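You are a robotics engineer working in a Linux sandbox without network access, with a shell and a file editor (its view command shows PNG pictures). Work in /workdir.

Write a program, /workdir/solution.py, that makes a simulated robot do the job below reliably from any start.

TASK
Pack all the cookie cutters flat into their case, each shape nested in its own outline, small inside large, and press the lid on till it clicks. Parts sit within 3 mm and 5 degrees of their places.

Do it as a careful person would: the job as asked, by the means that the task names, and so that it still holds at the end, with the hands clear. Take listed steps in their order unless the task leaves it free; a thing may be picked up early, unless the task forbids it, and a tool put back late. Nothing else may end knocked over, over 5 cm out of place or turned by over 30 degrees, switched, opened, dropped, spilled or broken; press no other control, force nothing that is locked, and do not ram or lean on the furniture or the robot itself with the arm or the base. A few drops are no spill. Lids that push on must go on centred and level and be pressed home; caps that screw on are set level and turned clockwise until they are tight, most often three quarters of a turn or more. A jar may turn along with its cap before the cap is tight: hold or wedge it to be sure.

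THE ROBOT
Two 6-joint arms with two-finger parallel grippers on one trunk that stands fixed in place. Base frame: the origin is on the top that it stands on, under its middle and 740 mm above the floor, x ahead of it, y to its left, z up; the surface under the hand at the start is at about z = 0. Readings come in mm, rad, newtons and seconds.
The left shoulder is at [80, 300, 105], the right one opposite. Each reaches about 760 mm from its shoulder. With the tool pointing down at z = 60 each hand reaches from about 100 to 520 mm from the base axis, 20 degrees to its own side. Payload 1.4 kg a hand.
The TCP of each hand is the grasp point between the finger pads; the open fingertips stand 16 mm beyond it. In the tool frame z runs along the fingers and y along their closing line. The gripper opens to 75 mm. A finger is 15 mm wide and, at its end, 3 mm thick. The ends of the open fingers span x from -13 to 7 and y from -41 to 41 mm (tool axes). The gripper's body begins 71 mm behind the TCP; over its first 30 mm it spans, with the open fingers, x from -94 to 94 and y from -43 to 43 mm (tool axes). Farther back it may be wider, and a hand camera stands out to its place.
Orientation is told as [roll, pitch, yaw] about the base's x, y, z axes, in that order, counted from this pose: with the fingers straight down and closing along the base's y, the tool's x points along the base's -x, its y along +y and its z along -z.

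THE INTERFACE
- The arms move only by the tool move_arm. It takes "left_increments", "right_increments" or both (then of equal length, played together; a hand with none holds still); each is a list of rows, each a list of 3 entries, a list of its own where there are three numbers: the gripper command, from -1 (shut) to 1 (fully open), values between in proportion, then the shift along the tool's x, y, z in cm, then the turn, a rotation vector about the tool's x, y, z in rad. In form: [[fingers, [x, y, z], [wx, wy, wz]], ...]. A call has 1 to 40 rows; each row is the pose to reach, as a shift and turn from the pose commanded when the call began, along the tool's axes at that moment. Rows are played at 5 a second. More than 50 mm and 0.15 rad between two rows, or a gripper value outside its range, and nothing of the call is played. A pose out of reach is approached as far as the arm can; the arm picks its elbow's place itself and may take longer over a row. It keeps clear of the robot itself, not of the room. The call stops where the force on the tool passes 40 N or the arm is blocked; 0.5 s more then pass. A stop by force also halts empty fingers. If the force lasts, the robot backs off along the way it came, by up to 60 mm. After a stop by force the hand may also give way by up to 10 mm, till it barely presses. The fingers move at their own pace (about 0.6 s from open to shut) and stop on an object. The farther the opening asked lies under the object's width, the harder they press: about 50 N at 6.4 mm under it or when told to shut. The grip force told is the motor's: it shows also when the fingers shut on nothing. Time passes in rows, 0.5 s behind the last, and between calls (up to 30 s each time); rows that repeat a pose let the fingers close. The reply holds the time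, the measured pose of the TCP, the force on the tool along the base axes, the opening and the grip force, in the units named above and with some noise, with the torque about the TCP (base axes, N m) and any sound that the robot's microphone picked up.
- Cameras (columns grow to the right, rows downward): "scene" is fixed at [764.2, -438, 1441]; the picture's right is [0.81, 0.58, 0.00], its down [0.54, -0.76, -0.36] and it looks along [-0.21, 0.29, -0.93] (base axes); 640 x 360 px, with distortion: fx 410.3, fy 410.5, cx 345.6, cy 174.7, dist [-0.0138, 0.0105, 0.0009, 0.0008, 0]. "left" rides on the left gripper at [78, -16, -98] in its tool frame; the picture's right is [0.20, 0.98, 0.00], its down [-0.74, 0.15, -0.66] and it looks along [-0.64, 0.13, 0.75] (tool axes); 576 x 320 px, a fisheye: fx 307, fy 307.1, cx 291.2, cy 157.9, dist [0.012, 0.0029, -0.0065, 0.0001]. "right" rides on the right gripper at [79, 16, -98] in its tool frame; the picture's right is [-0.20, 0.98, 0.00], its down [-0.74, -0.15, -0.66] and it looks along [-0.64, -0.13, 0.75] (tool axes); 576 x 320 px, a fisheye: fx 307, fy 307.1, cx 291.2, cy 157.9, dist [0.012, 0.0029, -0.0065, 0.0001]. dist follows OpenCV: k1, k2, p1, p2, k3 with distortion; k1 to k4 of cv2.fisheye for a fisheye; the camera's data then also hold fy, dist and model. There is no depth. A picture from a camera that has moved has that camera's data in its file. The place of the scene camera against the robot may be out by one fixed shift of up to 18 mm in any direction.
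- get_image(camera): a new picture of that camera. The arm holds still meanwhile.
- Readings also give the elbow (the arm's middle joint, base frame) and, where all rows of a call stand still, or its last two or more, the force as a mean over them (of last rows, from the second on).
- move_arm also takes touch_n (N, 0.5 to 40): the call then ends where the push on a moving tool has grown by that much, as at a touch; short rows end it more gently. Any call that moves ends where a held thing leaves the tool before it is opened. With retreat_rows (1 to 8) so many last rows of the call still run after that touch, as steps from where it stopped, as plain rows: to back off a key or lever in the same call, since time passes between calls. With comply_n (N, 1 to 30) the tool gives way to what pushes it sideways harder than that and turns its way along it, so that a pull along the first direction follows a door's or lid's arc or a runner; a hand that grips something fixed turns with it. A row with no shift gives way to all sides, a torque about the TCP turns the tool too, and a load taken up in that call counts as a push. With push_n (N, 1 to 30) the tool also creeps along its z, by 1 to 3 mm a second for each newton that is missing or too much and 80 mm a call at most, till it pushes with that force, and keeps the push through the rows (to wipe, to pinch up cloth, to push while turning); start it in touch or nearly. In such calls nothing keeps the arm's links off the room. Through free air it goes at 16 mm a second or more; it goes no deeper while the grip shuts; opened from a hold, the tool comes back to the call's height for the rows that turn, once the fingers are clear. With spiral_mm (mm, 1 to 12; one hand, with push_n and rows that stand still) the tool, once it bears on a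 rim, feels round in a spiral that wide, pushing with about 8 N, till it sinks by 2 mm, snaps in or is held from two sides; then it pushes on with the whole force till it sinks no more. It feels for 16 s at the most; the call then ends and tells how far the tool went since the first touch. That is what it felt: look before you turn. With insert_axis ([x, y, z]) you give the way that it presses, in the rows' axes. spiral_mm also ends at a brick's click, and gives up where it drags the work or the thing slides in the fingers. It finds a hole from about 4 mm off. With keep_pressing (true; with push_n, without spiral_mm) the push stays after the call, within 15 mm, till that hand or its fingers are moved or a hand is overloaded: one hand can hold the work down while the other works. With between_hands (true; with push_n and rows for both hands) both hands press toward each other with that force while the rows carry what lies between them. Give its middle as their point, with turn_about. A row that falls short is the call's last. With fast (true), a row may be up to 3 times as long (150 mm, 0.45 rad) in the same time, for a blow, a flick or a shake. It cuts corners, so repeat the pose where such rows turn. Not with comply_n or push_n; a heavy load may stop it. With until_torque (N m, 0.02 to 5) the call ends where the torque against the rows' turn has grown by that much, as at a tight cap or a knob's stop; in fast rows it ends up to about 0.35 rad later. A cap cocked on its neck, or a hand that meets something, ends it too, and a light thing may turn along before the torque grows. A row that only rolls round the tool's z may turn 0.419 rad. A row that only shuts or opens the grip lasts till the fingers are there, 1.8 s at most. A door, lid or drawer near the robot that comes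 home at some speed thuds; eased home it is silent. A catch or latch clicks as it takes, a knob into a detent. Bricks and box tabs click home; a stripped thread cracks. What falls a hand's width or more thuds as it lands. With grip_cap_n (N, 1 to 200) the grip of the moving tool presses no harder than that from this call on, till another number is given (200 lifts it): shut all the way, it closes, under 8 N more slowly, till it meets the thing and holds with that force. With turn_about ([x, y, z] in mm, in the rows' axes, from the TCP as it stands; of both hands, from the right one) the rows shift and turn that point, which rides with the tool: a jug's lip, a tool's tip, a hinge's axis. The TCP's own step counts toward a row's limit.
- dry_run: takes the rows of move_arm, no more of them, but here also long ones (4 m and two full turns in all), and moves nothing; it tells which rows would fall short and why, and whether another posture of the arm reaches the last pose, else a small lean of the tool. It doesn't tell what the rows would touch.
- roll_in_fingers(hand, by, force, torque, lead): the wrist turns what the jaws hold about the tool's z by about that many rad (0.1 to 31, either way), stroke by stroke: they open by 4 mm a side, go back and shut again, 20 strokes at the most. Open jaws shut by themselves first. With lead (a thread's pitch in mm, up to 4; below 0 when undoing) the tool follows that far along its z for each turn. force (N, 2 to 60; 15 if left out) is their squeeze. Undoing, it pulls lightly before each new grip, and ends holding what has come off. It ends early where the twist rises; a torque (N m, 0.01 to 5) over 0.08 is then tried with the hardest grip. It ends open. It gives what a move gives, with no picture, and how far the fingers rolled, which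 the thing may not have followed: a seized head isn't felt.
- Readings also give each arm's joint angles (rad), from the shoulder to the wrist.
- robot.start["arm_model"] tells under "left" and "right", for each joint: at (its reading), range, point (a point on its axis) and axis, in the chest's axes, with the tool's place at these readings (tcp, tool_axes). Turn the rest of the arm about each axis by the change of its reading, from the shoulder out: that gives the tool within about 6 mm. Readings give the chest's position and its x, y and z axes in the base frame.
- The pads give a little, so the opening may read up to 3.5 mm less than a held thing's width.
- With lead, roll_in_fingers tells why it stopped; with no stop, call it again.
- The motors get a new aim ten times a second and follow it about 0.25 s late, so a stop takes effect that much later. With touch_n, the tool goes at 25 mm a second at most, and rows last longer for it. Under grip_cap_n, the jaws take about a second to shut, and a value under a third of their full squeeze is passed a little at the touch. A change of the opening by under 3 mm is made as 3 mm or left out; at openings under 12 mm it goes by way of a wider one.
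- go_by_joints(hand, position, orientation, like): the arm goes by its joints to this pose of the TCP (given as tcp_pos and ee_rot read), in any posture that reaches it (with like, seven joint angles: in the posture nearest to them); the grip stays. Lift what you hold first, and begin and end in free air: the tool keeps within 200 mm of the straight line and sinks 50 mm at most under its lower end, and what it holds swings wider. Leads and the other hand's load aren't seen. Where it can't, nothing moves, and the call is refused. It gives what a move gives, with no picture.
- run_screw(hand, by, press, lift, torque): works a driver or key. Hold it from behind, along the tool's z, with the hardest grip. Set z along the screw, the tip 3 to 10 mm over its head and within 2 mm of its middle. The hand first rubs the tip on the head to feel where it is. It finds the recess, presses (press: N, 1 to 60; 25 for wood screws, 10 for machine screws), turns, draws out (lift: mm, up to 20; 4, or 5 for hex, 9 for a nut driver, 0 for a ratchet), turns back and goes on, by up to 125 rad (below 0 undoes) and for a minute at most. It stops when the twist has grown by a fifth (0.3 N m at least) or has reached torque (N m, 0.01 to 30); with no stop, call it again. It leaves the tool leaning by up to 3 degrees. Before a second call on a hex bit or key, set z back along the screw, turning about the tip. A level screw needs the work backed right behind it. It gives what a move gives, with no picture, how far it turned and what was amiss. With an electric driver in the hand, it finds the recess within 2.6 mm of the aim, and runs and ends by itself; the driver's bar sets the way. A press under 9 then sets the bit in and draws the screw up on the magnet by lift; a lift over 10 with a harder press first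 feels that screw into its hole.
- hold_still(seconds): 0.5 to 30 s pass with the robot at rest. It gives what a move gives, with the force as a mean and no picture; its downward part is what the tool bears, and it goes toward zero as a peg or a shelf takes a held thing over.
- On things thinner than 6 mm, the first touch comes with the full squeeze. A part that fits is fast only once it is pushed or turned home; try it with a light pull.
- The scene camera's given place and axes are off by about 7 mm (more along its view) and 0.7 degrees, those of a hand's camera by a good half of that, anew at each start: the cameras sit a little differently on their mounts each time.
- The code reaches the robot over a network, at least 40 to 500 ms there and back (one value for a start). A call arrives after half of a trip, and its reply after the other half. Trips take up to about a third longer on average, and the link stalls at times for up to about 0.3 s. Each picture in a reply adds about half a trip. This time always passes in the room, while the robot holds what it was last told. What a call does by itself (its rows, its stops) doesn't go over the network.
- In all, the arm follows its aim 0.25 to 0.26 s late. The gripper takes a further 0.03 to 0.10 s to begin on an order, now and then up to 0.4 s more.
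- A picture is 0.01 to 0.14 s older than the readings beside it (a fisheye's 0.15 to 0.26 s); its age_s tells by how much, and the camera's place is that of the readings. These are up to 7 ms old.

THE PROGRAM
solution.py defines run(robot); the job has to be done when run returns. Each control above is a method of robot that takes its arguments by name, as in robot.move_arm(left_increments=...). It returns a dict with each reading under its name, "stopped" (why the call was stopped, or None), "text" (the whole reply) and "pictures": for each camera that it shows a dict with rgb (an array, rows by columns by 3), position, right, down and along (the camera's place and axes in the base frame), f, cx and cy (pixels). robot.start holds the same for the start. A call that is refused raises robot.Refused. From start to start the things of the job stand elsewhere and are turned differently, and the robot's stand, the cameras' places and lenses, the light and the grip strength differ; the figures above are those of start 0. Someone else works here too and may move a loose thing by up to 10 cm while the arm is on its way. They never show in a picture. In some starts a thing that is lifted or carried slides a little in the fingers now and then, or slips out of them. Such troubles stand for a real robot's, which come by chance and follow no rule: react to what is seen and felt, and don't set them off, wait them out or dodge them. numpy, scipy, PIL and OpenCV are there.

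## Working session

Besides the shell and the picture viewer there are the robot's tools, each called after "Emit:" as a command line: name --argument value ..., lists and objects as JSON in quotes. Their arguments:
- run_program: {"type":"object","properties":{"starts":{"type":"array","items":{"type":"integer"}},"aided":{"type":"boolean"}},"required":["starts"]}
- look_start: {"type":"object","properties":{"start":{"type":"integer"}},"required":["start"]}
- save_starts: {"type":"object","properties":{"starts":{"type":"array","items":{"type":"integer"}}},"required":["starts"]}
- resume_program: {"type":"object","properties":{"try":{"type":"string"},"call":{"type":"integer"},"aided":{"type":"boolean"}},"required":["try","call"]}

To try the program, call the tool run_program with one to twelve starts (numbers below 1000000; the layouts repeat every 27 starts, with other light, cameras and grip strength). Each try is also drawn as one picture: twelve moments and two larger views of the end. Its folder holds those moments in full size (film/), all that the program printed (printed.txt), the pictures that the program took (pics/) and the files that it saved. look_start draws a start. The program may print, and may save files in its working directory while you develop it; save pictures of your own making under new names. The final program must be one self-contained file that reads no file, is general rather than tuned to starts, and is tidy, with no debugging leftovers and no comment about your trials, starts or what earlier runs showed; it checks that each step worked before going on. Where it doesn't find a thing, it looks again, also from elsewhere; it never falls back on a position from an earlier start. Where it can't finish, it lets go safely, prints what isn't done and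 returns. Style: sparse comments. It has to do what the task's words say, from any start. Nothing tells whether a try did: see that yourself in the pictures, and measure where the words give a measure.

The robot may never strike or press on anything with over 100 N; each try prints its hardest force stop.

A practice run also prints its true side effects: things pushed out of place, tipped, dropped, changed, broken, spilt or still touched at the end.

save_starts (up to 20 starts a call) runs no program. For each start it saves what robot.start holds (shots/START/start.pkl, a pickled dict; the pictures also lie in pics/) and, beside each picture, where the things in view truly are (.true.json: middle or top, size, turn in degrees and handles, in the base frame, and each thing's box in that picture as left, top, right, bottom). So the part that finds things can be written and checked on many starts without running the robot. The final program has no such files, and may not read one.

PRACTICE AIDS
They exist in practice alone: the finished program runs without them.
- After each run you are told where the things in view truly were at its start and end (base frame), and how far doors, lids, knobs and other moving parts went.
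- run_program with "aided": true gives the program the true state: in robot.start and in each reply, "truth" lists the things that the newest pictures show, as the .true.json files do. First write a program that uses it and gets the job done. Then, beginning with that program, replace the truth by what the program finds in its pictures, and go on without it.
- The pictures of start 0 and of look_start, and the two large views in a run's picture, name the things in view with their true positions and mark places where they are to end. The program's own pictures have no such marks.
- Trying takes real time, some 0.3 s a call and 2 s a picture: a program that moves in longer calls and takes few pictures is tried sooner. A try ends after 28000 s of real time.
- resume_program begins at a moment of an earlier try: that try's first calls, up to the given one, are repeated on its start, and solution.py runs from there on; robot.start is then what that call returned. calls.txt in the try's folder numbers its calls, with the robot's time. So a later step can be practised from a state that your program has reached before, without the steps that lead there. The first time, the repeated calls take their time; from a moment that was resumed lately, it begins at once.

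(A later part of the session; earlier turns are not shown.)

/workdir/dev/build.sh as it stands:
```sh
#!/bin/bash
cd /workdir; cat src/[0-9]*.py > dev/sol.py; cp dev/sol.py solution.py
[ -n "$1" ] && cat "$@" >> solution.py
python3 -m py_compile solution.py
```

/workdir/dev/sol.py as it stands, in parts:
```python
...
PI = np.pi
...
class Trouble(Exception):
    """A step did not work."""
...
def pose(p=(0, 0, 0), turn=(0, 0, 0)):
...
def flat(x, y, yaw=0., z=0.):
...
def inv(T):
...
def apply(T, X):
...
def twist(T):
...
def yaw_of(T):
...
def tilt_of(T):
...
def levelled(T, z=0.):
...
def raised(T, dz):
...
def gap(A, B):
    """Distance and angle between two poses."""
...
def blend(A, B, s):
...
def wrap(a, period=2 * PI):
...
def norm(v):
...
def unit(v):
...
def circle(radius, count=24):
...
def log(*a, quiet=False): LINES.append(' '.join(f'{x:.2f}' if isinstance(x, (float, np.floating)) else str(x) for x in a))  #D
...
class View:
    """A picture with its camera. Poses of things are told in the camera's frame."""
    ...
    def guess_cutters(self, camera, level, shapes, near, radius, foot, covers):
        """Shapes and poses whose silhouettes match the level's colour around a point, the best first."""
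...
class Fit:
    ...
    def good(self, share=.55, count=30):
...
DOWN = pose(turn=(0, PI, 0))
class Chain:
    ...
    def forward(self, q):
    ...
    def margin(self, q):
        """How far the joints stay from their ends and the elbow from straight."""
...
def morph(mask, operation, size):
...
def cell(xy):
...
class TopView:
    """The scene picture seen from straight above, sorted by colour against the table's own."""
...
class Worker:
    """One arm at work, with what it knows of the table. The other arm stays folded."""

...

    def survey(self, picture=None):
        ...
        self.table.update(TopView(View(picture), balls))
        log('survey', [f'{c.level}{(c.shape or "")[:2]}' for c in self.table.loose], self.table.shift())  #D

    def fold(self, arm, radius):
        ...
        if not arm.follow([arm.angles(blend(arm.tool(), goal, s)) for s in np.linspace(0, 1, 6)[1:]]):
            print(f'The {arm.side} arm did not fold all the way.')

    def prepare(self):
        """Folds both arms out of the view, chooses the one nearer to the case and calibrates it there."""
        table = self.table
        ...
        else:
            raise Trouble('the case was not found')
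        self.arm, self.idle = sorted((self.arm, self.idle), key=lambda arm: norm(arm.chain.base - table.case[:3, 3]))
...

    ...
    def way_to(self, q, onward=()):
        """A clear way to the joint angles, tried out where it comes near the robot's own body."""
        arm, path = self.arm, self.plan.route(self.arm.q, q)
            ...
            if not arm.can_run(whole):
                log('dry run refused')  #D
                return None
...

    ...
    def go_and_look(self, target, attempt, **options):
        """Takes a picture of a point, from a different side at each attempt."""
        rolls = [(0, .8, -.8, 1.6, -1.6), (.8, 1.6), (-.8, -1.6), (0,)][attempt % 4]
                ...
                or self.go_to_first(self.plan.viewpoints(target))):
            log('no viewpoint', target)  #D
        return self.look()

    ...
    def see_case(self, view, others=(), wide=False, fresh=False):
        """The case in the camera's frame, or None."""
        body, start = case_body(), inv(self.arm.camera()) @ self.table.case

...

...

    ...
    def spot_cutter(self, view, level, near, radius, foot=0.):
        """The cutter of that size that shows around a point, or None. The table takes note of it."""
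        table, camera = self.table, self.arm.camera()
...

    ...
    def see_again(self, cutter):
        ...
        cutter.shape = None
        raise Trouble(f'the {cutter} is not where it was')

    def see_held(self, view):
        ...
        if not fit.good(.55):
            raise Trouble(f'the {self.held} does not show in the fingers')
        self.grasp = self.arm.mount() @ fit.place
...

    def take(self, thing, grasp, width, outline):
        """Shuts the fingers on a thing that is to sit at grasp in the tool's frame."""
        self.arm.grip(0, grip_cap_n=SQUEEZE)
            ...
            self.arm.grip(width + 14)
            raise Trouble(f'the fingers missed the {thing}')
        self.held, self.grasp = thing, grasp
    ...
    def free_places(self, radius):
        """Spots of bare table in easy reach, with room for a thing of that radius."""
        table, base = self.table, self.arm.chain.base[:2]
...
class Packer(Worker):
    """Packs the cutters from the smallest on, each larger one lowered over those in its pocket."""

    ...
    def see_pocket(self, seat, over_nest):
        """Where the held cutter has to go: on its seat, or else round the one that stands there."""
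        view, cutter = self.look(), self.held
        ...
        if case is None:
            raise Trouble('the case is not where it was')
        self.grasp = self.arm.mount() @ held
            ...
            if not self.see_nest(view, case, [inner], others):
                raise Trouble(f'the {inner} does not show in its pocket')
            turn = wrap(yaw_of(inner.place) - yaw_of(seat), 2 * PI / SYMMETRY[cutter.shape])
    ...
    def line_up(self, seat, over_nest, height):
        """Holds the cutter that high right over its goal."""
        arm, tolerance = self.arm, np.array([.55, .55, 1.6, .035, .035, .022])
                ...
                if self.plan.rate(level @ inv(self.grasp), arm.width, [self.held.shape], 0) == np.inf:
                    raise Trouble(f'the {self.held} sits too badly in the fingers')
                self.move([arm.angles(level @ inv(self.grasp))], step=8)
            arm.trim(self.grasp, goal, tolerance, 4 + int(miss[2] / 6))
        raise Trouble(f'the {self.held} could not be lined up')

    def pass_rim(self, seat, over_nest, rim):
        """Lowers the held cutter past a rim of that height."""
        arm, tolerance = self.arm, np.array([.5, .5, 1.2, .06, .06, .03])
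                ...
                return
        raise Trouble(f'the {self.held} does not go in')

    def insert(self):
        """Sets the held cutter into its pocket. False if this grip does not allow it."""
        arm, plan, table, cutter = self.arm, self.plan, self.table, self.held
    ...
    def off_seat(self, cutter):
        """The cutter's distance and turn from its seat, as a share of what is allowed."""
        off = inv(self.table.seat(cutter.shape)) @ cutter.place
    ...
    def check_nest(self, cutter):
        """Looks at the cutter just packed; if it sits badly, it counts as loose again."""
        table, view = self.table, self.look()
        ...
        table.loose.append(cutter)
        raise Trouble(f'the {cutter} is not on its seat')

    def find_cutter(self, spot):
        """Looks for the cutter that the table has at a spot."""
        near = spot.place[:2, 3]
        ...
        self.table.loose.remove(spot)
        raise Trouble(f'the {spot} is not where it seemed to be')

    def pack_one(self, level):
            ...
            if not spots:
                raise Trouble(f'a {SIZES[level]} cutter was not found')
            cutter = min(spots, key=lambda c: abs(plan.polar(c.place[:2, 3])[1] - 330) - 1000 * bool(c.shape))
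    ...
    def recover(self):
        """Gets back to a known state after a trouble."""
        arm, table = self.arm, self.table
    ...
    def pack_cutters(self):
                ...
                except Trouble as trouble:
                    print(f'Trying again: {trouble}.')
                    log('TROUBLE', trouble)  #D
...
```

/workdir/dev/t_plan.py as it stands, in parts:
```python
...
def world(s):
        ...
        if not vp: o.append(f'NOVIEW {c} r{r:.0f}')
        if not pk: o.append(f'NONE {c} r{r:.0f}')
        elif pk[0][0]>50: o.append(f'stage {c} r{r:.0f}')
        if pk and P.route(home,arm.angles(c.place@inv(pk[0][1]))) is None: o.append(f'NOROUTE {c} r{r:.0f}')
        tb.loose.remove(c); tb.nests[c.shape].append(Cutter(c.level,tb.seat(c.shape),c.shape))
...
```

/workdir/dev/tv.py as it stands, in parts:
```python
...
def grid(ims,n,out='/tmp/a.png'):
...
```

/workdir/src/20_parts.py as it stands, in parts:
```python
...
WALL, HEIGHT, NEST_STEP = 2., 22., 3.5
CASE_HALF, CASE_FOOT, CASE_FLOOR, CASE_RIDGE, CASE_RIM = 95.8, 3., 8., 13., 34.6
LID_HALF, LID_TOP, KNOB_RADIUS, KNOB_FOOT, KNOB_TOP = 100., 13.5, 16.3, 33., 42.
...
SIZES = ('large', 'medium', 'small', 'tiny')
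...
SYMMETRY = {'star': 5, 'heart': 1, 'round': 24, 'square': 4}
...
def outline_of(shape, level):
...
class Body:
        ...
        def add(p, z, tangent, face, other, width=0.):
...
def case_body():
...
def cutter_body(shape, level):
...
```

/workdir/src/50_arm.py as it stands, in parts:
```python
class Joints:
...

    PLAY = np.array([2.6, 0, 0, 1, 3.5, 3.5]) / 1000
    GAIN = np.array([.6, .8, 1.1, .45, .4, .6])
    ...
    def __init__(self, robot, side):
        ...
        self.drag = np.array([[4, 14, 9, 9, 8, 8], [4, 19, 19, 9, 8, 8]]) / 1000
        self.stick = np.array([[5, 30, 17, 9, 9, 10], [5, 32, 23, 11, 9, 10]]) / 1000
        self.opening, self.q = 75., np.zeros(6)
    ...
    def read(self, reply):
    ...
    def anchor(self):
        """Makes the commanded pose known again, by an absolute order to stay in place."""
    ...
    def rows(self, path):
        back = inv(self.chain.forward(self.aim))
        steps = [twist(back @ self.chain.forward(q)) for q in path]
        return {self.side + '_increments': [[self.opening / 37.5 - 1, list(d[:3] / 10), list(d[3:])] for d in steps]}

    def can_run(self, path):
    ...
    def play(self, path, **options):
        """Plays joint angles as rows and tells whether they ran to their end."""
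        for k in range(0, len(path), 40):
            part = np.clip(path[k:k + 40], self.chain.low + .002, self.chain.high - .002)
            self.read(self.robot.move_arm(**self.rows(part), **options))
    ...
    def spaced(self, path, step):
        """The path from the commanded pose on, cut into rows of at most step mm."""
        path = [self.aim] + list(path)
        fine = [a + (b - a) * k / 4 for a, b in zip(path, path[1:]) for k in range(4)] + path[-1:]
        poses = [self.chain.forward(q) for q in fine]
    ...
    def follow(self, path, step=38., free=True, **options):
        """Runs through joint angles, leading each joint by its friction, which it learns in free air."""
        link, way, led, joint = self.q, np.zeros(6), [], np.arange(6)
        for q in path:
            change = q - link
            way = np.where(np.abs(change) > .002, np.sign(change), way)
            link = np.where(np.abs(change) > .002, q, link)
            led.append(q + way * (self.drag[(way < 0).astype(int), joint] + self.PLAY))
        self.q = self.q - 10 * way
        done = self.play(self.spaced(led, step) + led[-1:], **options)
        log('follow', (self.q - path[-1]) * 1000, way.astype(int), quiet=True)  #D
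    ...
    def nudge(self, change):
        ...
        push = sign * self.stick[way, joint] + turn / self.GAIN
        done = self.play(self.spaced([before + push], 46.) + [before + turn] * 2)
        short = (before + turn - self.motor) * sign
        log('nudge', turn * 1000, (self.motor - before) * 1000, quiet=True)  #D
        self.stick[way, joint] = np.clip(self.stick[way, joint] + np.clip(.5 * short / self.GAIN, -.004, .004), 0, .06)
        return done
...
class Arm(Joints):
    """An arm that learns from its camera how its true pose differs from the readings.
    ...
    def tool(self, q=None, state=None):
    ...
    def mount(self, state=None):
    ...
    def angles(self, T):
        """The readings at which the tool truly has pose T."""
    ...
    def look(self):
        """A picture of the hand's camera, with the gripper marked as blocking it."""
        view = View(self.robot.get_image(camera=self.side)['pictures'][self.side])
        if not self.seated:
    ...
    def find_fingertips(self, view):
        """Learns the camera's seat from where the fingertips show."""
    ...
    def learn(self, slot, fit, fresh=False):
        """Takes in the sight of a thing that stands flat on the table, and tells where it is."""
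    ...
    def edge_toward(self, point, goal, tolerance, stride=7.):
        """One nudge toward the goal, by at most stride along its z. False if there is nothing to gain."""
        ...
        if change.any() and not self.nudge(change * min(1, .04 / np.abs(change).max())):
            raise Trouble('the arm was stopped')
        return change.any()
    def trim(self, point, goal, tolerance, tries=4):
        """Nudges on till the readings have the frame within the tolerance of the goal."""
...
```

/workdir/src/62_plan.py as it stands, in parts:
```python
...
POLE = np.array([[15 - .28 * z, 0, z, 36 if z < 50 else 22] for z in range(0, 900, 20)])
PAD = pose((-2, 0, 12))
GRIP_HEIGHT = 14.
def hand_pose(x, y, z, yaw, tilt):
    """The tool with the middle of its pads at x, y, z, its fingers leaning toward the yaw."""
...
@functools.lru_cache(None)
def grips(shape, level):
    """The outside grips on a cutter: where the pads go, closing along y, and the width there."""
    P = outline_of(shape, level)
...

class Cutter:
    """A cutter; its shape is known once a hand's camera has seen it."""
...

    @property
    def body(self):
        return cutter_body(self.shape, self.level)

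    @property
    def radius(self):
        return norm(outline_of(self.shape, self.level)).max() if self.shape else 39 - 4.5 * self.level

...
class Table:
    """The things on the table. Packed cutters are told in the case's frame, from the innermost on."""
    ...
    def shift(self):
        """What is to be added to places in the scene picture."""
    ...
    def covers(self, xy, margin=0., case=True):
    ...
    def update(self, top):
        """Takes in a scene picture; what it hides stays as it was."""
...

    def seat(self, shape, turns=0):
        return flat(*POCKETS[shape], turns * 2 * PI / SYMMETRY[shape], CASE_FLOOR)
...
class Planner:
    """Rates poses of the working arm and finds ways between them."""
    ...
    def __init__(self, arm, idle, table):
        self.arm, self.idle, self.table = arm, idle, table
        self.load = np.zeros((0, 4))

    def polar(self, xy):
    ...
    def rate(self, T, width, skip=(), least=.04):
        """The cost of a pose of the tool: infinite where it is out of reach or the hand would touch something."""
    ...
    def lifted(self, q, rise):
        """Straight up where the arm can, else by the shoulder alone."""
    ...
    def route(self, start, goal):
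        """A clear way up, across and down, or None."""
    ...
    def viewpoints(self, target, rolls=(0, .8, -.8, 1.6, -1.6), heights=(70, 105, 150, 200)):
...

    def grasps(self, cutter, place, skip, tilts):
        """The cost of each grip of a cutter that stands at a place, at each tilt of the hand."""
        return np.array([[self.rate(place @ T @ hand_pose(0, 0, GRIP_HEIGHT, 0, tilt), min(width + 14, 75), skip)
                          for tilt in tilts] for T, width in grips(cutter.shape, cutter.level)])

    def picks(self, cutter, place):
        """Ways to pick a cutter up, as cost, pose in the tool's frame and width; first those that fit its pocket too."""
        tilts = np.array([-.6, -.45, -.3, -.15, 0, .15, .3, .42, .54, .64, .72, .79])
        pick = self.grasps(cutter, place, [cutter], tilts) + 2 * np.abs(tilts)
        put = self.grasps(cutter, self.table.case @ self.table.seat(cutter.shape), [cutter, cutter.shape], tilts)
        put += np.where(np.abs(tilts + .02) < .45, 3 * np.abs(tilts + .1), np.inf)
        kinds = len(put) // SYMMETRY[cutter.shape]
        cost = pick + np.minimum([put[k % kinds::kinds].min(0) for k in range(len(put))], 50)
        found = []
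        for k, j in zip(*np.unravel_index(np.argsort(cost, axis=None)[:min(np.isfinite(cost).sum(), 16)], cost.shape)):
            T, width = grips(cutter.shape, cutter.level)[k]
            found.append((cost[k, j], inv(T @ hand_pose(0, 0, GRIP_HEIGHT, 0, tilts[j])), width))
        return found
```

```bash
cd /workdir; python3 - <<'E'
import re
def sub(f,a,b,n=1):
    s=open(f).read(); assert s.count(a)>=1,(f,a); open(f,'w').write(s.replace(a,b) if n==0 else s.replace(a,b,n))
f='src/50_arm.py'
sub(f,"PLAY = np.array([2.6, 0, 0, 1, 3.5, 3.5]) / 1000","PLAY = np.array([2.6, 0, 0, 0, 0, 0]) / 1000")
sub(f,"[[5, 30, 17, 9, 9, 10], [5, 32, 23, 11, 9, 10]]","[[5, 25, 11, 9, 9, 11], [5, 29, 19, 9, 9, 11]]")
sub(f,'''        back = inv(self.chain.forward(self.aim))
        steps = [twist(back @ self.chain.forward(q)) for q in path]
        return {self.side + '_increments': [[self.opening / 37.5 - 1, list(d[:3] / 10), list(d[3:])] for d in steps]}
''','''        back, rows, turn = inv(self.chain.forward(self.aim)), [], np.zeros(3)
        for q in path:
            d = twist(back @ self.chain.forward(q))
            turn = min(d[3:], d[3:] - 2 * PI * unit(d[3:]), key=lambda w: norm(w - turn))
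            rows.append([self.opening / 37.5 - 1, (d[:3] / 10).tolist(), turn.tolist()])
        return {self.side + '_increments': rows}
''')
sub(f,'''        for k in range(0, len(path), 40):
            part = np.clip(path[k:k + 40],''','''        for k in range(0, len(path), 24):
            part = np.clip(path[k:k + 24],''')
sub(f,'''        """The path from the commanded pose on, cut into rows of at most step mm."""
        path = [self.aim] + list(path)
''','''        """The path after its first point, cut into rows of at most step mm."""
''')
sub(f,'''        link, way, led, joint = self.q, np.zeros(6), [], np.arange(6)
        for q in path:
            change = q - link
''','''        link, way, legs, joint = self.q, np.zeros(6), [[self.aim]], np.arange(6)
        for q in path:
            change = q - link
            if (change * way < -.002)[1:3].any():  # a heavy joint has to arrive before it turns back
                legs.append(legs[-1][-1:])
''')
sub(f,"            led.append(q + way","            legs[-1].append(q + way")
sub(f,"self.play(self.spaced(led, step) + led[-1:], **options)","self.play([q for leg in legs for q in self.spaced(leg, step) + leg[-1:] * 2], **options)")
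sub(f,"self.spaced([before + push], 46.)","self.spaced([self.aim, before + push], 46.)")
sub(f,"np.clip(.5 * short / self.GAIN, -.004, .004)","np.clip(.6 * short / self.GAIN, -.006, .005)")
sub(f,"        log('nudge', turn * 1000, (self.motor - before) * 1000, quiet=True)  #D","        log('nudge', turn * 1000, (self.motor - before) * 1000, self.stick[way, joint] * abs(sign) * 1000, quiet=True)  #D")
E
cat > src/70_hand.py <<'E'
# ---------------------------------------------------------------- seeing and handling

SQUEEZE = 18.
ROUGH = (8, 8, 6, 4, 3, 2, 2)


class Worker:
    """One arm at work, with what it knows of the table. The other arm stays folded."""

    def __init__(self, robot):
        self.robot, self.table = robot, Table()
        self.arm, self.idle = Arm(robot, 'left'), Arm(robot, 'right')
        self.held = self.sight = self.plan = None
        self.tips_seen = False

    @property
    def grasp(self):
        """The held thing in the tool's frame; sight has it in the camera's."""
        return self.arm.mount() @ self.sight

    def survey(self, picture=None):
        picture = picture or self.robot.get_image(camera='scene')['pictures']['scene']
        balls = np.vstack([POLE] + [arm.balls(arm.q) for arm in (self.arm, self.idle)])
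        self.table.update(TopView(View(picture), balls))
        log('survey', ' '.join(f'{c.level}{(c.shape or "")[:2]}' for c in self.table.loose), self.table.shift())  #D

    def fold(self, arm, radius):
        arm.anchor()
        x, y = arm.chain.base[:2] + radius * np.array([np.cos(arm.q[0]), np.sin(arm.q[0])])
        goal = hand_pose(x, y, 100, arm.q[0], 0)
        if not arm.follow([arm.angles(blend(arm.tool(), goal, s)) for s in np.linspace(0, 1, 6)[1:]]):
            print(f'The {arm.side} arm did not fold all the way.')

    def prepare(self):
        """Folds both arms out of the view, chooses the one nearer to the case and calibrates it there."""
        table = self.table
        self.survey(self.robot.start['pictures']['scene'])
        for radius in (210, 170):
            for arm in (self.arm, self.idle):
                self.fold(arm, radius)
            self.survey()
            if table.case is not None:
                break
        else:
            raise Trouble('the case was not found')
        self.arm, self.idle = sorted((self.arm, self.idle), key=lambda arm: norm(arm.chain.base - table.case[:3, 3]))
        self.plan = Planner(self.arm, self.idle, table)
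        told = table.case[:2, 3]
        self.find_case(fresh=True)
        for roll in (1.3, -1.3):
            if self.go_to_first(self.plan.viewpoints(apply(table.case, (0, 0, CASE_FLOOR)), [roll], [85, 110])):
                self.see_case(self.look(), wide=True)
        table.shifts.append(table.case[:2, 3] - told)
        for place in [cutter.place for cutter in table.loose] + [table.lid] * (table.lid is not None):
            place[:2, 3] += table.shift()
        self.survey()

    def move(self, path, **options):
        if not self.arm.sure:
            self.arm.anchor()
        if not self.arm.follow(path, **options):
            raise Trouble('the arm was stopped')

    def climb(self):
        path = self.plan.climb(self.arm.q)[1:]
        if path:
            self.move(path, step=18)

    def way_to(self, q, onward=()):
        """A clear way to the joint angles, tried out where it comes near the robot's own body."""
        arm, path = self.arm, self.plan.route(self.arm.q, q)
        if path is None:
            return None
        whole = path + list(onward)
        if min(self.plan.polar(arm.tool(q)[:2, 3])[1] for q in whole[len(whole) // 3:]) < 190:
            if not arm.sure:
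                arm.anchor()
            if not arm.can_run(whole):
                log('dry run refused')  #D
                return None
        return path

    def go_to_first(self, poses):
        for T in poses[:8]:
            path = self.way_to(self.arm.angles(T))
            if path:
                self.move(path)
                return True
        return False

    def go_and_look(self, target, attempt, **options):
        """Takes a picture of a point, from a different side at each attempt."""
        rolls = [(0, .8, -.8, 1.6, -1.6), (.8, 1.6), (-.8, -1.6), (0,)][attempt % 4]
        if self.held is None:
            self.arm.opening = 75.
        if not (self.go_to_first(self.plan.viewpoints(target, rolls, **options))
                or self.go_to_first(self.plan.viewpoints(target))):
            log('no viewpoint', target)  #D
        return self.look()

    def look(self):
        view = self.arm.look()
        if not self.tips_seen and self.held is None and self.arm.width > 45:
            self.tips_seen = self.arm.find_fingertips(view)
            log('tips', self.tips_seen, self.arm.state[9:12])  #D
        return view

    def contents(self, case):
        return [(cutter.body, case @ cutter.place) for nest in self.table.nests.values() for cutter in nest[-1:]]

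    def load_in_view(self):
        return [] if self.held is None else [(self.held.body, self.sight)]

    def see_case(self, view, wide=False, fresh=False):
        """The case in the camera's frame, or None."""
        body, start = case_body(), inv(self.arm.camera()) @ self.table.case

        def fit_from(T, reach):
            T = view.slide(body, T, reach, self.load_in_view() + self.contents(T)) if reach else T
            return view.fit(body, T, (15, 15, 15, .08, .08, .1), ROUGH, self.load_in_view() + self.contents(T))

        fit = fit_from(start, 0)
        if fresh or not fit.good(.62, 60):
            turns = np.arange(4) * PI / 2 if wide else [0]
            fits = [fit_from(start @ flat(0, 0, turn + more), 80 if wide else 40)
                    for turn in turns for more in ((0, .14, -.14) if wide else [0])]
            fit = max(fits + [fit], key=lambda f: f.share * (f.count > 50))
        log('case', fit.share, fit.count, twist(inv(start) @ fit.place) * [1, 1, 1, 1e3, 1e3, 1e3], quiet=True)  #D
        if not fit.good(.5, 50):
            return None
        self.table.case, self.table.trust['case'] = self.arm.learn('case', fit, fresh), .68
        return fit.place

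    def find_case(self, fresh=False):
        for attempt in range(5):
            view = self.go_and_look(apply(self.table.case, (0, 0, CASE_FLOOR)), attempt, heights=(110, 150))
            if self.see_case(view, True, fresh) is not None:
                return
            self.survey()
        raise Trouble('the case was not found')

    def spot_cutter(self, view, level, near, radius, foot=0.):
        """The cutter of that size that shows around a point, or None. The table takes note of it."""
        table, camera = self.table, self.arm.camera()
        shapes = table.missing(level)
        guesses = view.guess_cutters(camera, level, shapes, near, radius, foot, lambda xy: table.covers(xy, 6, foot == 0))
        fits = [(view.fit(cutter_body(shape, level), inv(camera) @ place, (8, 8, 5, .04, .04, .2)), shape)
                for shape, place in guesses[:6]]
        log('spot', level, near, [(s, round(f.share, 2), f.count) for f, s in fits])  #D
        fit, shape = max(fits, key=lambda f: f[0].share * (f[0].count > 30), default=(None, None))
        if fit is None or not fit.good(.72):
            return None
        cutter = Cutter(level, None, shape)
        self.note(cutter, fit, fresh=True)
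        for old in [c for c in table.loose if c.level == level]:
            if old.shape == shape or norm((old.place - cutter.place)[:2, 3]) < 32:
                table.loose.remove(old)
                if not old.shape:
                    table.shifts.append(table.shift() + (cutter.place - old.place)[:2, 3])
        table.loose.append(cutter)
        return cutter

    def note(self, cutter, fit, fresh=False):
        place = self.arm.camera() @ fit.place
        if abs(place[2, 3]) < 5 + 10 * fresh and tilt_of(place) < .08 and not self.table.covers(place[:2, 3]):
            self.arm.learn('thing', fit, fresh)
            place = self.arm.camera() @ fit.place
        cutter.place = levelled(place, place[2, 3]) if tilt_of(place) < .06 else place

    def see_again(self, cutter):
        view, back = self.look(), inv(self.arm.camera())
        others = self.contents(back @ self.table.case) + [(case_body(), back @ self.table.case)]
        for slide in (False, True):
            start = view.slide(cutter.body, back @ cutter.place, 30) if slide else back @ cutter.place
            fit = view.fit(cutter.body, start, (8, 8, 6, .04, .04, .1), ROUGH, others)
            log('again', fit.share, fit.count, twist(inv(back @ cutter.place) @ fit.place) * [1, 1, 1, 1e3, 1e3, 1e3], quiet=True)  #D
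            if fit.good(.7):
                return self.note(cutter, fit)
        trouble, cutter.shape = Trouble(f'the {cutter} is not where it was'), None
        raise trouble

    def see_held(self, view, known=True):
        """Measures how the thing sits in the fingers. A faint picture does not overrule a known pose."""
        body, start = self.held.body, self.sight
        fit = view.fit(body, start, (4, 4, 4, .08, .08, .1), ROUGH)
        if not fit.good(.78):
            pad = inv(self.arm.mount()) @ PAD
            starts = [view.slide(body, pad @ pose(turn=(0, turn, 0)) @ inv(pad) @ start, 30)
                      for turn in (0, .2, -.2, .4, -.4)]
            fit = max([view.fit(body, T, (8, 8, 8, .2, .2, .2), ROUGH) for T in starts] + [fit], key=lambda f: f.share)
            steady = view.fit(body, start, (.1, .1, .1, .002, .002, .002), (2, 2))
            log('steady', steady.share, fit.share, quiet=True)  #D
            if known and steady.share > max(fit.share - .17, .3):
                return
        log('held', fit.share, fit.count, twist(inv(start) @ fit.place) * [1, 1, 1, 1e3, 1e3, 1e3], quiet=True)  #D
        if not fit.good(.55):
            raise Trouble(f'the {self.held} does not show in the fingers')
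        self.sight = fit.place

    def take(self, thing, grip):
        """Shuts the fingers on a thing, lifts it and looks how it sits."""
        arm = self.arm
        arm.grip(0, grip_cap_n=SQUEEZE)
        log('take', str(thing), grip.width, arm.width)  #D
        if not grip.width - 7 < arm.width < grip.width + 5:
            arm.grip(grip.opening)
            raise Trouble(f'the fingers missed the {thing}')
        self.held, self.sight, self.held_width = thing, inv(arm.mount()) @ grip.shut, arm.width
        self.plan.carry(grip.shut, thing.outline)
        self.table.remove(thing)
        self.climb()
        self.see_held(self.look(), known=False)
        self.plan.carry(self.grasp, thing.outline)

    def let_go(self, rise=34.):
        arm, self.held = self.arm, None
        self.plan.carry()
        arm.grip(arm.width + 14)
        self.move([self.plan.lifted(arm.q, rise * s) for s in (.3, .6, 1)], step=12)

    def pick(self, thing, grips, see):
        """Takes a thing with the first of the grips that has a clear way; see measures its place anew."""
        arm, plan = self.arm, self.plan
        for grip in grips:
            goal = arm.angles(thing.place @ inv(grip.open) @ grip.back)
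            path = self.way_to(plan.lifted(goal, 34), [goal])
            if path:
                break
        else:
            raise Trouble(f'there is no clear way to the {thing}')
        log('pick', str(thing), thing.place[:3, 3], 'cost', grip.cost, 'q', goal * 1000)  #D
        arm.opening = grip.opening
        self.move(path)
        see(thing)
        goal = arm.angles(thing.place @ inv(grip.open) @ grip.back)
        if arm.chain.margin(goal) < 0 or gap(arm.tool(), arm.tool(plan.lifted(goal, 34)))[0] > 30:
            raise Trouble(f'the {thing} is not where it was')
        self.move([plan.lifted(goal, rise) for rise in (28, 19, 10, 0)], step=12)
        see(thing)
        if grip.back[2, 3]:
            self.move([arm.angles(thing.place @ inv(grip.open))], step=6, free=False)
        tolerance = np.array([2, 2, 1.2, .05, .05, 1 if thing.shape in ('round', 'lid') else .06])
        log('at grasp', arm.miss(grip.open, thing.place) * [1, 1, 1, 1e3, 1e3, 1e3])  #D
        arm.trim(grip.open, thing.place, tolerance)
        log('at grasp', arm.miss(grip.open, thing.place) * [1, 1, 1, 1e3, 1e3, 1e3])  #D
        if norm(arm.miss(grip.open, thing.place) / tolerance) > 3:
            raise Trouble(f'the fingers did not get down beside the {thing}')
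        self.take(thing, grip)

    def free_places(self, radius):
        """Spots of bare table in easy reach, with room for a thing of that radius."""
        table, base = self.table, self.arm.chain.base[:2]
        xy = base + np.vstack([circle(r, int(r / 6)) for r in range(240, 540, 35)])
        inner = morph(table.top.top, cv2.MORPH_ERODE, 2 * radius + 40)
        xy = xy[inner[cell(xy - table.shift())] & (norm(xy) > radius + 110) & (xy[:, 0] > base[0])]
        room = table.room(np.c_[xy, np.zeros(len(xy))], ['table']) - radius
        return xy[room > 18], room[room > 18]

    def set_aside(self, handy):
        """Stands the held thing on a free spot, if possible in a pose that is handy for the next grip."""
        arm, plan, thing = self.arm, self.plan, self.held
        now, options = arm.tool() @ self.grasp, []
        xy, room = self.free_places(thing.radius)
        costs = 40 / room + norm(xy - now[:2, 3]) / 200 + np.abs(norm(xy - arm.chain.base[:2]) - 380) / 100
        for k in np.argsort(costs)[:24]:
            for yaw in np.arange(12) * PI / 6:
                place = flat(*xy[k], yaw)
                options.append((costs[k] + plan.rate(place @ inv(self.grasp), arm.width + 14), place))
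        places = [place for cost, place in sorted(options, key=lambda o: o[0]) if cost < np.inf]
        plan.carry()
        best = list(itertools.islice(filter(handy, places[:24]), 1))
        plan.carry(self.grasp, thing.outline)
        for place in best + places[:12]:
            path = self.way_to(plan.lifted(arm.angles(place @ inv(self.grasp)), 36))
            if path:
                break
        else:
            raise Trouble(f'there is no free spot for the {thing}')
        log('aside', place[:2, 3], len(best))  #D
        self.move(path)
        self.see_held(self.look())
        goal = arm.angles(place @ inv(self.grasp))
        self.move([plan.lifted(goal, rise) for rise in (20, 10, 0)], step=10, free=False)
        log('put down', arm.miss(self.grasp, place) * [1, 1, 1, 1e3, 1e3, 1e3])  #D
        self.table.add(thing, levelled(arm.tool() @ self.grasp))
        self.let_go()


E
python3 - <<'E'
def sub(f,a,b,n=1):
    s=open(f).read(); assert s.count(a)>=1,(f,a); open(f,'w').write(s.replace(a,b) if n==0 else s.replace(a,b,n))
f='/workdir/src/62_plan.py'
s=open(f).read()
i=s.index("    def grasps(self"); s=s[:i]+'''    def grasps(self, cutter, place, skip, tilts):
        """The cost of each grip of a cutter that stands at a place, at each tilt of the hand."""
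        return np.array([[self.rate(place @ T @ hand_pose(0, 0, GRIP_HEIGHT, 0, tilt), min(width + 14, 75), skip)
                          for tilt in tilts] for T, width in spans(cutter.shape, cutter.level)])

    def picks(self, cutter, place, skip=()):
        """Grips across a cutter, the best first. Those that do not suit its pocket cost over 50."""
        tilts = np.array([-.6, -.45, -.3, -.15, 0, .15, .3, .42, .54, .64, .72, .79])
        pick = self.grasps(cutter, place, [cutter, *skip], tilts) + 2 * np.abs(tilts)
        put = self.grasps(cutter, self.table.case @ self.table.seat(cutter.shape), [cutter, cutter.shape], tilts)
        put += np.where(np.abs(tilts + .02) < .45, 3 * np.abs(tilts + .1), np.inf)
        kinds = len(put) // SYMMETRY[cutter.shape]
        cost = pick + np.minimum([put[k % kinds::kinds].min(0) for k in range(len(put))], 50)
        found = []
        for k, j in np.argwhere(np.isfinite(cost)):
            T, width = spans(cutter.shape, cutter.level)[k]
            found.append(Grip(cost[k, j], inv(T @ hand_pose(0, 0, GRIP_HEIGHT, 0, tilts[j])), width, width + 16))
        return best_first(found)

    def pinches(self, cutter, skip=()):
        """Grips on the near wall of a far cutter, with one finger above the other; they tip it up."""
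        P, found, opening = cutter.outline, [], 21.
        swing = self.polar(cutter.place[:2, 3])[0]
        for a, b in zip(P, np.roll(P, -1, 0)):
            wall = flat(*(a + b) / 2, np.arctan2(*(b - a)[::-1]) + PI / 2)
            if abs(wrap(yaw_of(cutter.place @ wall) - swing)) > .9:
                continue
            for tilt, side, roll in itertools.product(np.arange(.5, 1.2, .05), (-1, 1), (0, .25)):
                T = pose(turn=(0, -tilt, 0)) @ DOWN @ flat(0, 0, side * (PI / 2 - roll))
                tips = apply(T, [(-1, way * opening / 2, 16) for way in (-1, 1)])
                T = wall @ pose((1.5, 0, 5.5 + 5 * roll) - tips[tips[:, 2].argmin()]) @ T
                cost = self.rate(cutter.place @ T, opening, [cutter, *skip]) + 8 * tilt + 4 * roll
                shut = inv(wall @ pose((1, 0, HEIGHT + 3)) @ DOWN @ flat(0, 0, side * PI / 2))
                found.append(Grip(cost, inv(T), WALL, opening, shut, 14.))
        return best_first(found)


'''
open(f,'w').write(s)
sub(f,'''def grips(shape, level):
    """The outside grips on a cutter: where the pads go, closing along y, and the width there."""''','''def spans(shape, level):
    """Where the pads can go on a cutter's outside, closing along y, and the width there."""''')
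sub(f,'''class Cutter:''','''class Grip:
    """A way to take a thing: its pose in the tool's frame before and after the fingers shut."""

    def __init__(self, cost, before, width, opening, after=None, run_up=0.):
        self.cost, self.width, self.opening = cost, width, min(opening, 75.)
        self.open, self.shut, self.back = before, before if after is None else after, pose((0, 0, -run_up))


def best_first(grips):
    return sorted((grip for grip in grips if grip.cost < np.inf), key=lambda grip: grip.cost)[:16]


class Cutter:''')
sub(f,'''    @property
    def radius(self):
        return norm(outline_of(self.shape, self.level)).max() if''','''    @property
    def outline(self):
        return outline_of(self.shape, self.level)

    @property
    def radius(self):
        return norm(self.outline).max() if''')
sub(f,'''    def seat(self''','''    def add(self, thing, place):
        thing.place = place
        self.loose.append(thing)

    def remove(self, thing):
        self.loose.remove(thing)

    def missing(self, level):
        """The shapes of that size that are still to be packed."""
        return [shape for shape, nest in self.nests.items()
                if (level < 3 or shape == 'round') and all(cutter.level != level for cutter in nest)]

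    def seat(self''')
sub(f,'''        self.load = np.zeros((0, 4))
''','''        self.carry()

    def carry(self, grasp=np.eye(4), outline=np.zeros((0, 2))):
        self.load = np.c_[apply(grasp, np.c_[outline, outline[:, 0] * 0]), outline[:, 0] * 0 + 5]
''')
E
cat > src/75_pack.py <<'E'
class Packer(Worker):
    """Packs the cutters from the smallest on, each larger one lowered over those in its pocket."""

    def see_nest(self, view, case, cutters):
        """Measures packed cutters against the case; False if one does not show."""
        for cutter in cutters:
            start = case @ cutter.place
            hiding = self.load_in_view() + [(c.body, case @ c.place) for c in self.table.nests[cutter.shape] if c is not cutter]
            fit = view.fit(cutter.body, start, (3, 3, .3, .008, .008, .08), others=hiding)
            steady = view.fit(cutter.body, start, (.1, .1, .1, .002, .002, .002), (2, 2), hiding)
            log('  nest', cutter.level, fit.share, steady.share, fit.count, twist(inv(self.table.seat(cutter.shape)) @ inv(case) @ fit.place) * [1, 1, 1, 1e3, 1e3, 1e3], quiet=True)  #D
            if fit.good(min(max(steady.share + .17, .5), .75), 20):
                cutter.place = levelled(inv(case) @ fit.place, CASE_FLOOR)
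            elif not steady.good(.25, 10):
                return False
        return True

    def see_pocket(self, seat, over_nest):
        """Where the held cutter has to go: on its seat, or else round the one that stands there."""
        view, cutter = self.look(), self.held
        self.see_held(view)
        case = self.see_case(view)
        if case is None:
            raise Trouble('the case is not where it was')
        if over_nest:
            inner = self.table.nests[cutter.shape][-1]
            if not self.see_nest(view, case, [inner]):
                raise Trouble(f'the {inner} does not show in its pocket')
            turn = wrap(yaw_of(inner.place) - yaw_of(seat), 2 * PI / SYMMETRY[cutter.shape])
            seat = flat(*inner.place[:2, 3], yaw_of(seat) + turn, CASE_FLOOR)
        goal = self.arm.camera() @ case @ seat
        if cutter.shape == 'round':
            goal = goal @ flat(0, 0, yaw_of(inv(goal) @ self.arm.tool() @ self.grasp))
        return goal

    def tolerance(self, over_nest):
        tilt = .035 if over_nest else .05
        return np.array([.55, .55, 1.6, tilt, tilt, 1 if self.held.shape == 'round' else .022])

    def line_up(self, seat, over_nest, height):
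        """Holds the cutter that high right over its goal."""
        arm, tolerance = self.arm, self.tolerance(over_nest)
        for attempt in range(8):
            goal = raised(self.see_pocket(seat, over_nest), height)
            miss = arm.miss(self.grasp, goal)
            log('line up', height, miss * [1, 1, 1, 1e3, 1e3, 1e3], norm(miss / tolerance))  #D
            if norm(miss / tolerance) < 1.2 + .15 * attempt:
                return goal
            if self.plan.rate(goal @ inv(self.grasp), arm.width, [self.held.shape], 0) == np.inf:
                raise Trouble(f'the {self.held} sits too badly in the fingers')
            threaded = bool(self.table.nests[self.held.shape]) and not over_nest
            if not threaded and (norm(miss[:2]) > 5 or miss[2] > 12 or norm(miss[3:]) > .08):
                self.move([arm.angles(raised(goal, 3) @ inv(self.grasp))], step=8)
            arm.trim(self.grasp, goal, tolerance, 4 + int(miss[2] / 6))
        raise Trouble(f'the {self.held} could not be lined up')

    def pass_rim(self, seat, over_nest, rim):
        """Lowers the held cutter past a rim of that height."""
        arm, tolerance = self.arm, self.tolerance(over_nest) * [.9, .9, .75, 1.7, 1.7, 1.4]
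        for _ in range(4):
            goal = raised(self.line_up(seat, over_nest, rim + 3.5), -7.5)
            arm.edge_toward(self.grasp, goal, tolerance, 8)
            if arm.miss(self.grasp, goal)[2] > 1.8:
                arm.trim(self.grasp, goal, tolerance, 2)
            miss = arm.miss(self.grasp, self.see_pocket(seat, over_nest))
            log('passed', rim, miss * [1, 1, 1, 1e3, 1e3, 1e3])  #D
            if miss[2] + 20 * norm(miss[3:5]) < rim - .5 and norm(miss[:2]) < 1.8:
                return
        raise Trouble(f'the {self.held} does not go in')

    def insert(self):
        """Sets the held cutter into its pocket. False if this grip does not allow it."""
        arm, plan, table, cutter = self.arm, self.plan, self.table, self.held
        seats = [table.seat(cutter.shape, k) for k in range(SYMMETRY[cutter.shape])]
        costs = [plan.rate(table.case @ seat @ inv(self.grasp), arm.width + 14, [cutter.shape]) for seat in seats]
        if min(costs) == np.inf or tilt_of(self.grasp @ DOWN) > .5 or arm.width < 15:
            return False
        seat = seats[np.argmin(costs)]
        if not self.go_to_first([raised(table.case @ seat, HEIGHT + 13) @ inv(self.grasp)]):
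            return False
        if table.nests[cutter.shape]:
            self.pass_rim(seat, True, HEIGHT)
        self.pass_rim(seat, False, CASE_RIDGE - CASE_FLOOR)
        cutter.place = levelled(inv(table.case) @ arm.tool() @ self.grasp, CASE_FLOOR)
        table.nests[cutter.shape].append(cutter)
        self.let_go()
        self.check_nest(cutter)
        return True

    def off_seat(self, cutter):
        """The cutter's distance and turn from its seat, as a share of what is allowed."""
        off = inv(self.table.seat(cutter.shape)) @ cutter.place
        turn = wrap(yaw_of(off), 2 * PI / SYMMETRY[cutter.shape]) * (cutter.shape != 'round')
        return max(norm(off[:3, 3]) / 3, abs(turn) / np.radians(5), tilt_of(off) / np.radians(5))

    def check_nest(self, cutter):
        """Looks at the cutter just packed; if it sits badly, it counts as loose again."""
        table, view = self.table, self.look()
        nest, case = table.nests[cutter.shape], self.see_case(view)
        if case is not None:
            fit = view.fit(cutter.body, case @ cutter.place, (4, 4, 3, .05, .05, .1),
                           others=[(c.body, case @ c.place) for c in nest[:-1]])
            cutter.place = inv(case) @ fit.place
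            log('CHECK', str(cutter), fit.share, twist(inv(table.seat(cutter.shape)) @ cutter.place) * [1, 1, 1, 1e3, 1e3, 1e3], self.off_seat(cutter))  #D
            if fit.good(.55) and self.off_seat(cutter) < .8:
                cutter.place = levelled(cutter.place, CASE_FLOOR)
                self.see_nest(view, case, nest[:-1])
                log('  inner', np.array([self.off_seat(c) * 3 for c in nest]))  #D
                return
        table.add(nest.pop(), table.case @ cutter.place)
        raise Trouble(f'the {cutter} is not on its seat')

    def find_cutter(self, spot):
        """Looks for the cutter that the table has at a spot."""
        near = spot.place[:2, 3]
        foot = CASE_FLOOR if self.table.covers(near) else 0.
        for attempt in range(3):
            view = self.go_and_look(np.r_[near, foot + HEIGHT / 2], attempt)
            cutter = self.spot_cutter(view, spot.level, near, 40 + 40 * attempt, foot)
            if cutter:
                return cutter
        self.table.remove(spot)
        raise Trouble(f'the {spot} is not where it seemed to be')

    def pack_one(self, level):
        plan, table = self.plan, self.table
        if self.held is None:
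            spots = [c for c in table.loose if c.level == level]
            if not spots:
                raise Trouble(f'a {SIZES[level]} cutter was not found')
            cutter = min(spots, key=lambda c: abs(plan.polar(c.place[:2, 3])[1] - 330) - 1000 * bool(c.shape))
            if not cutter.shape:
                cutter = self.find_cutter(cutter)
            self.pick(cutter, plan.picks(cutter, cutter.place) or plan.pinches(cutter), self.see_again)
        if self.insert():
            self.survey()
        else:
            cutter = self.held
            self.set_aside(lambda place: any(grip.cost < 50 for grip in plan.picks(cutter, place)))

    def recover(self):
        """Gets back to a known state after a trouble."""
        arm, table = self.arm, self.table
        if self.held is not None and arm.width < self.held_width - 12:
            table.add(Cutter(self.held.level, None), levelled(arm.tool() @ self.grasp))
            self.held = None
            self.plan.carry()
        self.climb()
        self.survey()

    def pack_cutters(self):
        troubles = 0
        for level in (3, 2, 1, 0):
            while self.table.missing(level):
                try:
                    self.pack_one(level)
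                except Trouble as trouble:
                    print(f'Trying again: {trouble}.')
                    log('TROUBLE', trouble)  #D
                    troubles += 1
                    if troubles > 7:
                        raise
                    self.recover()


E
sed -i 's/CASE_FLOOR, CASE_RIDGE, CASE_RIM = 95.8, 3., 8., 13., 34.6/CASE_FLOOR, CASE_RIDGE, CASE_RIM = 95.8, 3., 8., 13., 34.6/' src/20_parts.py
cd dev; python3 - <<'E'
s=open('t_plan.py').read()
s=s.replace("if not pk: o.append(f'NONE {c} r{r:.0f}')\n        elif pk[0][0]>50: o.append(f'stage {c} r{r:.0f}')","if not pk:\n            pk=P.pinches(c); free=P.pinches(c,tb.loose); o.append(f'{\"pinch\" if pk else \"NONE\"} {c} r{r:.0f} '+' '.join(f'{tilt_of(g[0].open@DOWN):.2f}' for g in (pk,free) if g))")
s=s.replace("inv(pk[0][1])","inv(pk[0].open)")
open('t_plan.py','w').write(s)
E
./build.sh; python3 t_plan.py 0 2 3 6 7 8 10 11 14 17 21 22 26
```

```text
0 3s pinch large square r648 0.50 0.50
2 3s pinch large round r676 0.60 0.60
3 3s pinch small round r697 0.70 0.70; pinch large round r761 1.00 1.00
6 3s pinch small round r681 0.65 0.65; NOROUTE small square r526; pinch large round r756 0.95 0.95; pinch large square r670 0.65 0.65
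7 3s pinch small heart r668 0.60 0.60; pinch large round r677 0.60 0.60
8 3s pinch small round r697 0.70 0.70
10 3s pinch large round r717 0.75 0.75
11 3s pinch large square r715 0.80 0.80
14 4s pinch small round r659 0.55 0.55
17 3s pinch small heart r630 0.50 0.50; pinch small round r743 0.95 0.95
21 4s pinch small heart r721 0.80 0.80; pinch small round r733 0.85 0.85; NOROUTE large star r564; pinch large round r672 0.60 0.60
22 3s pinch medium star r756 1.05 1.05
26 4s pinch tiny round r602 0.50 0.50; NOROUTE tiny round r602
```

```bash
cd /workdir/dev; cat > t18.py <<'E'
from t_plan import *
for s,name in ((6,'small square'),(13,'large star'),(19,'medium heart'),(21,'large star'),(26,'tiny round')):
    arm,tb,P=world(s); c=[c for c in tb.loose if str(c).startswith(name)][0]
    home=arm.angles(P.viewpoints(np.r_[tb.case[:2,3],10])[0]); o=[]
    for r,az in ((200,0),(165,0),(165,.4),(140,0)):
        P.idle.q=P.idle.angles(hand_pose(60+r*np.cos(az),300+r*np.sin(az),100,az,0))
        pk=P.picks(c,c.place) or P.pinches(c)
        o.append((len(pk),round(pk[0].cost,1),[int(P.route(home,arm.angles(c.place@inv(g.open))) is not None) for g in pk[:8]]))
    print(s,c.place[:2,3],o)
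E
python3 t18.py
```

```text
6 [255. 188.] [(8, np.float64(3.8), [0, 1, 0, 1, 1, 1, 1, 1]), (10, np.float64(3.3), [0, 0, 0, 1, 0, 1, 0, 1]), (11, np.float64(3.2), [1, 1, 1, 1, 1, 1, 1, 1]), (11, np.float64(3.2), [0, 1, 1, 0, 1, 0, 1, 0])]
13 [197. 226.] [(8, np.float64(51.5), [0, 1, 0, 0, 0, 1, 1, 1]), (2, np.float64(51.7), [0, 1]), (16, np.float64(3.5), [1, 1, 1, 1, 1, 1, 1, 1]), (2, np.float64(52.8), [0, 1])]
19 [194. 195.] [(10, np.float64(3.6), [1, 1, 1, 1, 1, 1, 1, 1]), (8, np.float64(51.6), [0, 1, 1, 0, 1, 1, 1, 1]), (12, np.float64(2.7), [1, 1, 1, 1, 1, 1, 1, 1]), (7, np.float64(51.5), [0, 1, 1, 1, 1, 1, 0])]
21 [298. 212.] [(5, np.float64(51.6), [0, 1, 1, 1, 0]), (10, np.float64(4.5), [0, 0, 1, 0, 1, 0, 0, 1]), (12, np.float64(3.8), [1, 1, 1, 1, 1, 1, 1, 1]), (12, np.float64(4.5), [1, 0, 1, 0, 1, 1, 0, 1])]
26 [304. 250.] [(16, np.float64(4.8), [0, 0, 0, 0, 0, 0, 0, 0]), (2, np.float64(52.8), [0, 0]), (16, np.float64(51.7), [1, 1, 1, 1, 1, 1, 1, 1]), (7, np.float64(51.9), [0, 0, 0, 0, 0, 0, 0])]
```

```bash
cd /workdir/dev; cat > t19.py <<'E'
from t_plan import *
ims=[]
for s in range(27):
    arm,tb,P=world(s); sg=np.sign(P.idle.chain.base[1])
    xy=np.array([60+170*np.cos(.6),sg*(300+170*np.sin(.6))])+circle(70)
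    print(s,round(tb.top.overhang[cell(xy)].max()),end='; ')
    if s in (1,6,15,17,22,24): ims.append(cv2.imread(f'/workdir/shots/{s}/pics/000_scene.png'))
grid(ims,2)
E
python3 t19.py
```

```text
0 0; 1 63; 2 0; 3 0; 4 0; 5 0; 6 52; 7 16; 8 0; 9 35; 10 0; 11 17; 12 0; 13 0; 14 0; 15 86; 16 0; 17 0; 18 0; 19 0; 20 0; 21 24; 22 0; 23 83; 24 72; 25 0; 26 0; 
```

View /tmp/a.png

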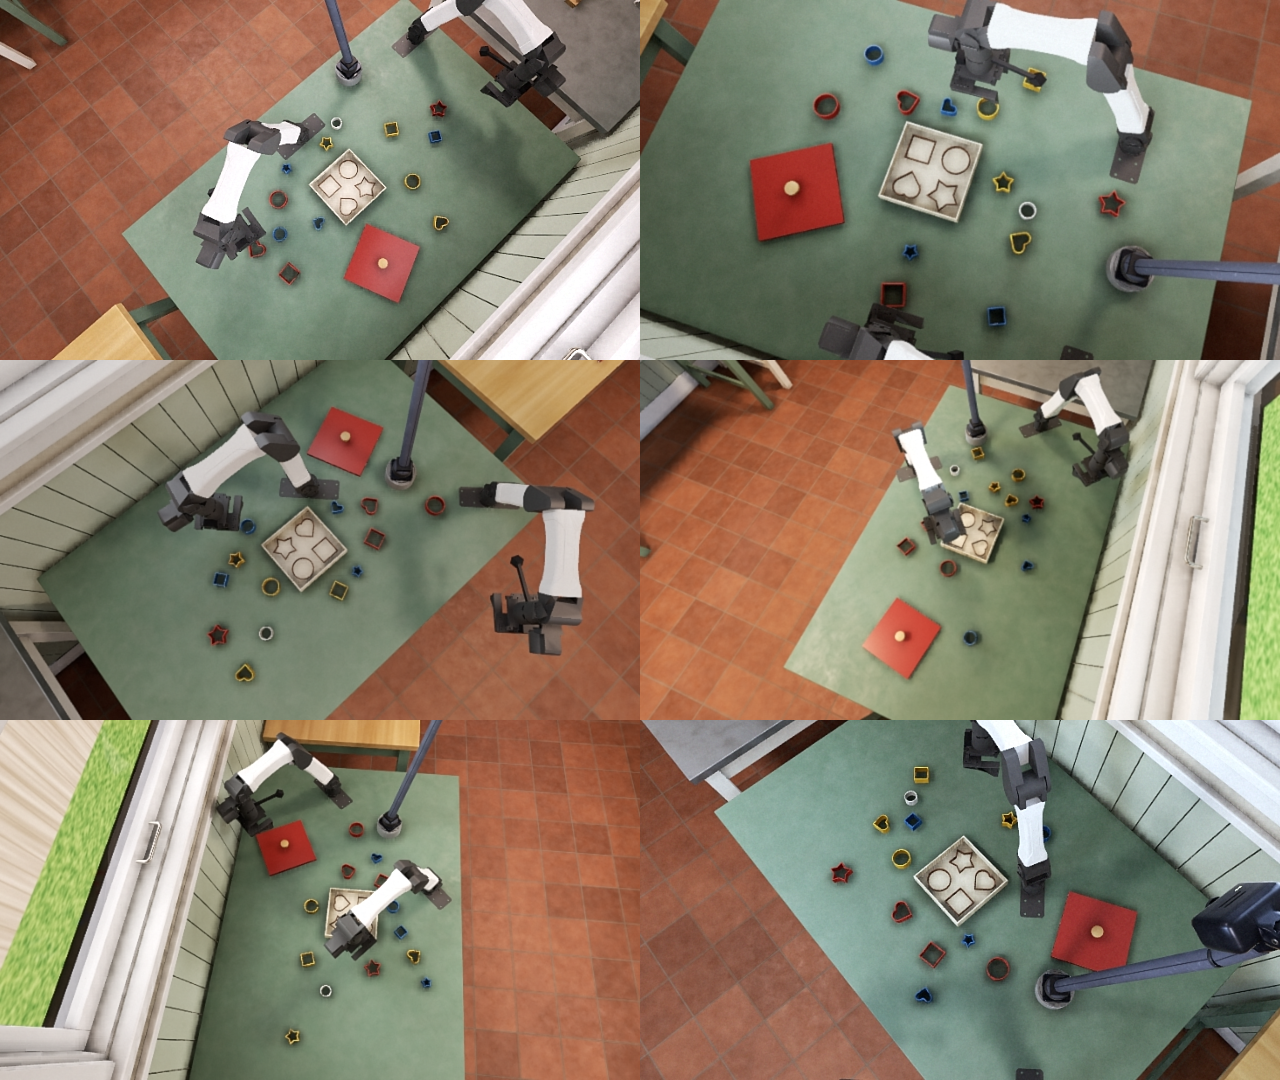

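```bash
cd /workdir; python3 - <<'E'
def sub(f,a,b,n=1):
    s=open(f).read(); assert s.count(a)>=1,(f,a); open(f,'w').write(s.replace(a,b) if n==0 else s.replace(a,b,n))
f='src/70_hand.py'
sub(f,'''    def fold(self, arm, radius):
        arm.anchor()
        x, y = arm.chain.base[:2] + radius * np.array([np.cos(arm.q[0]), np.sin(arm.q[0])])
        goal = hand_pose(x, y, 100, arm.q[0], 0)
''','''    def fold(self, arm, radius, outward=0.):
        arm.anchor()
        swing = outward * np.sign(arm.chain.base[1])
        goal = hand_pose(*arm.chain.base[:2] + radius * np.array([np.cos(swing), np.sin(swing)]), 100, swing, 0)
''')
sub(f,'''        self.plan = Planner(self.arm, self.idle, table)
''','''        self.plan = Planner(self.arm, self.idle, table)
        self.fold(self.idle, 175, .6)
''')
E
cat > dev/m1.py <<'E'
LIMIT=800
def dev_main(robot):
    P=Packer(robot)
    P.prepare(); P.pack_cutters()
E
dev/build.sh dev/harness.py dev/m1.py
```

```text
(no output)
```

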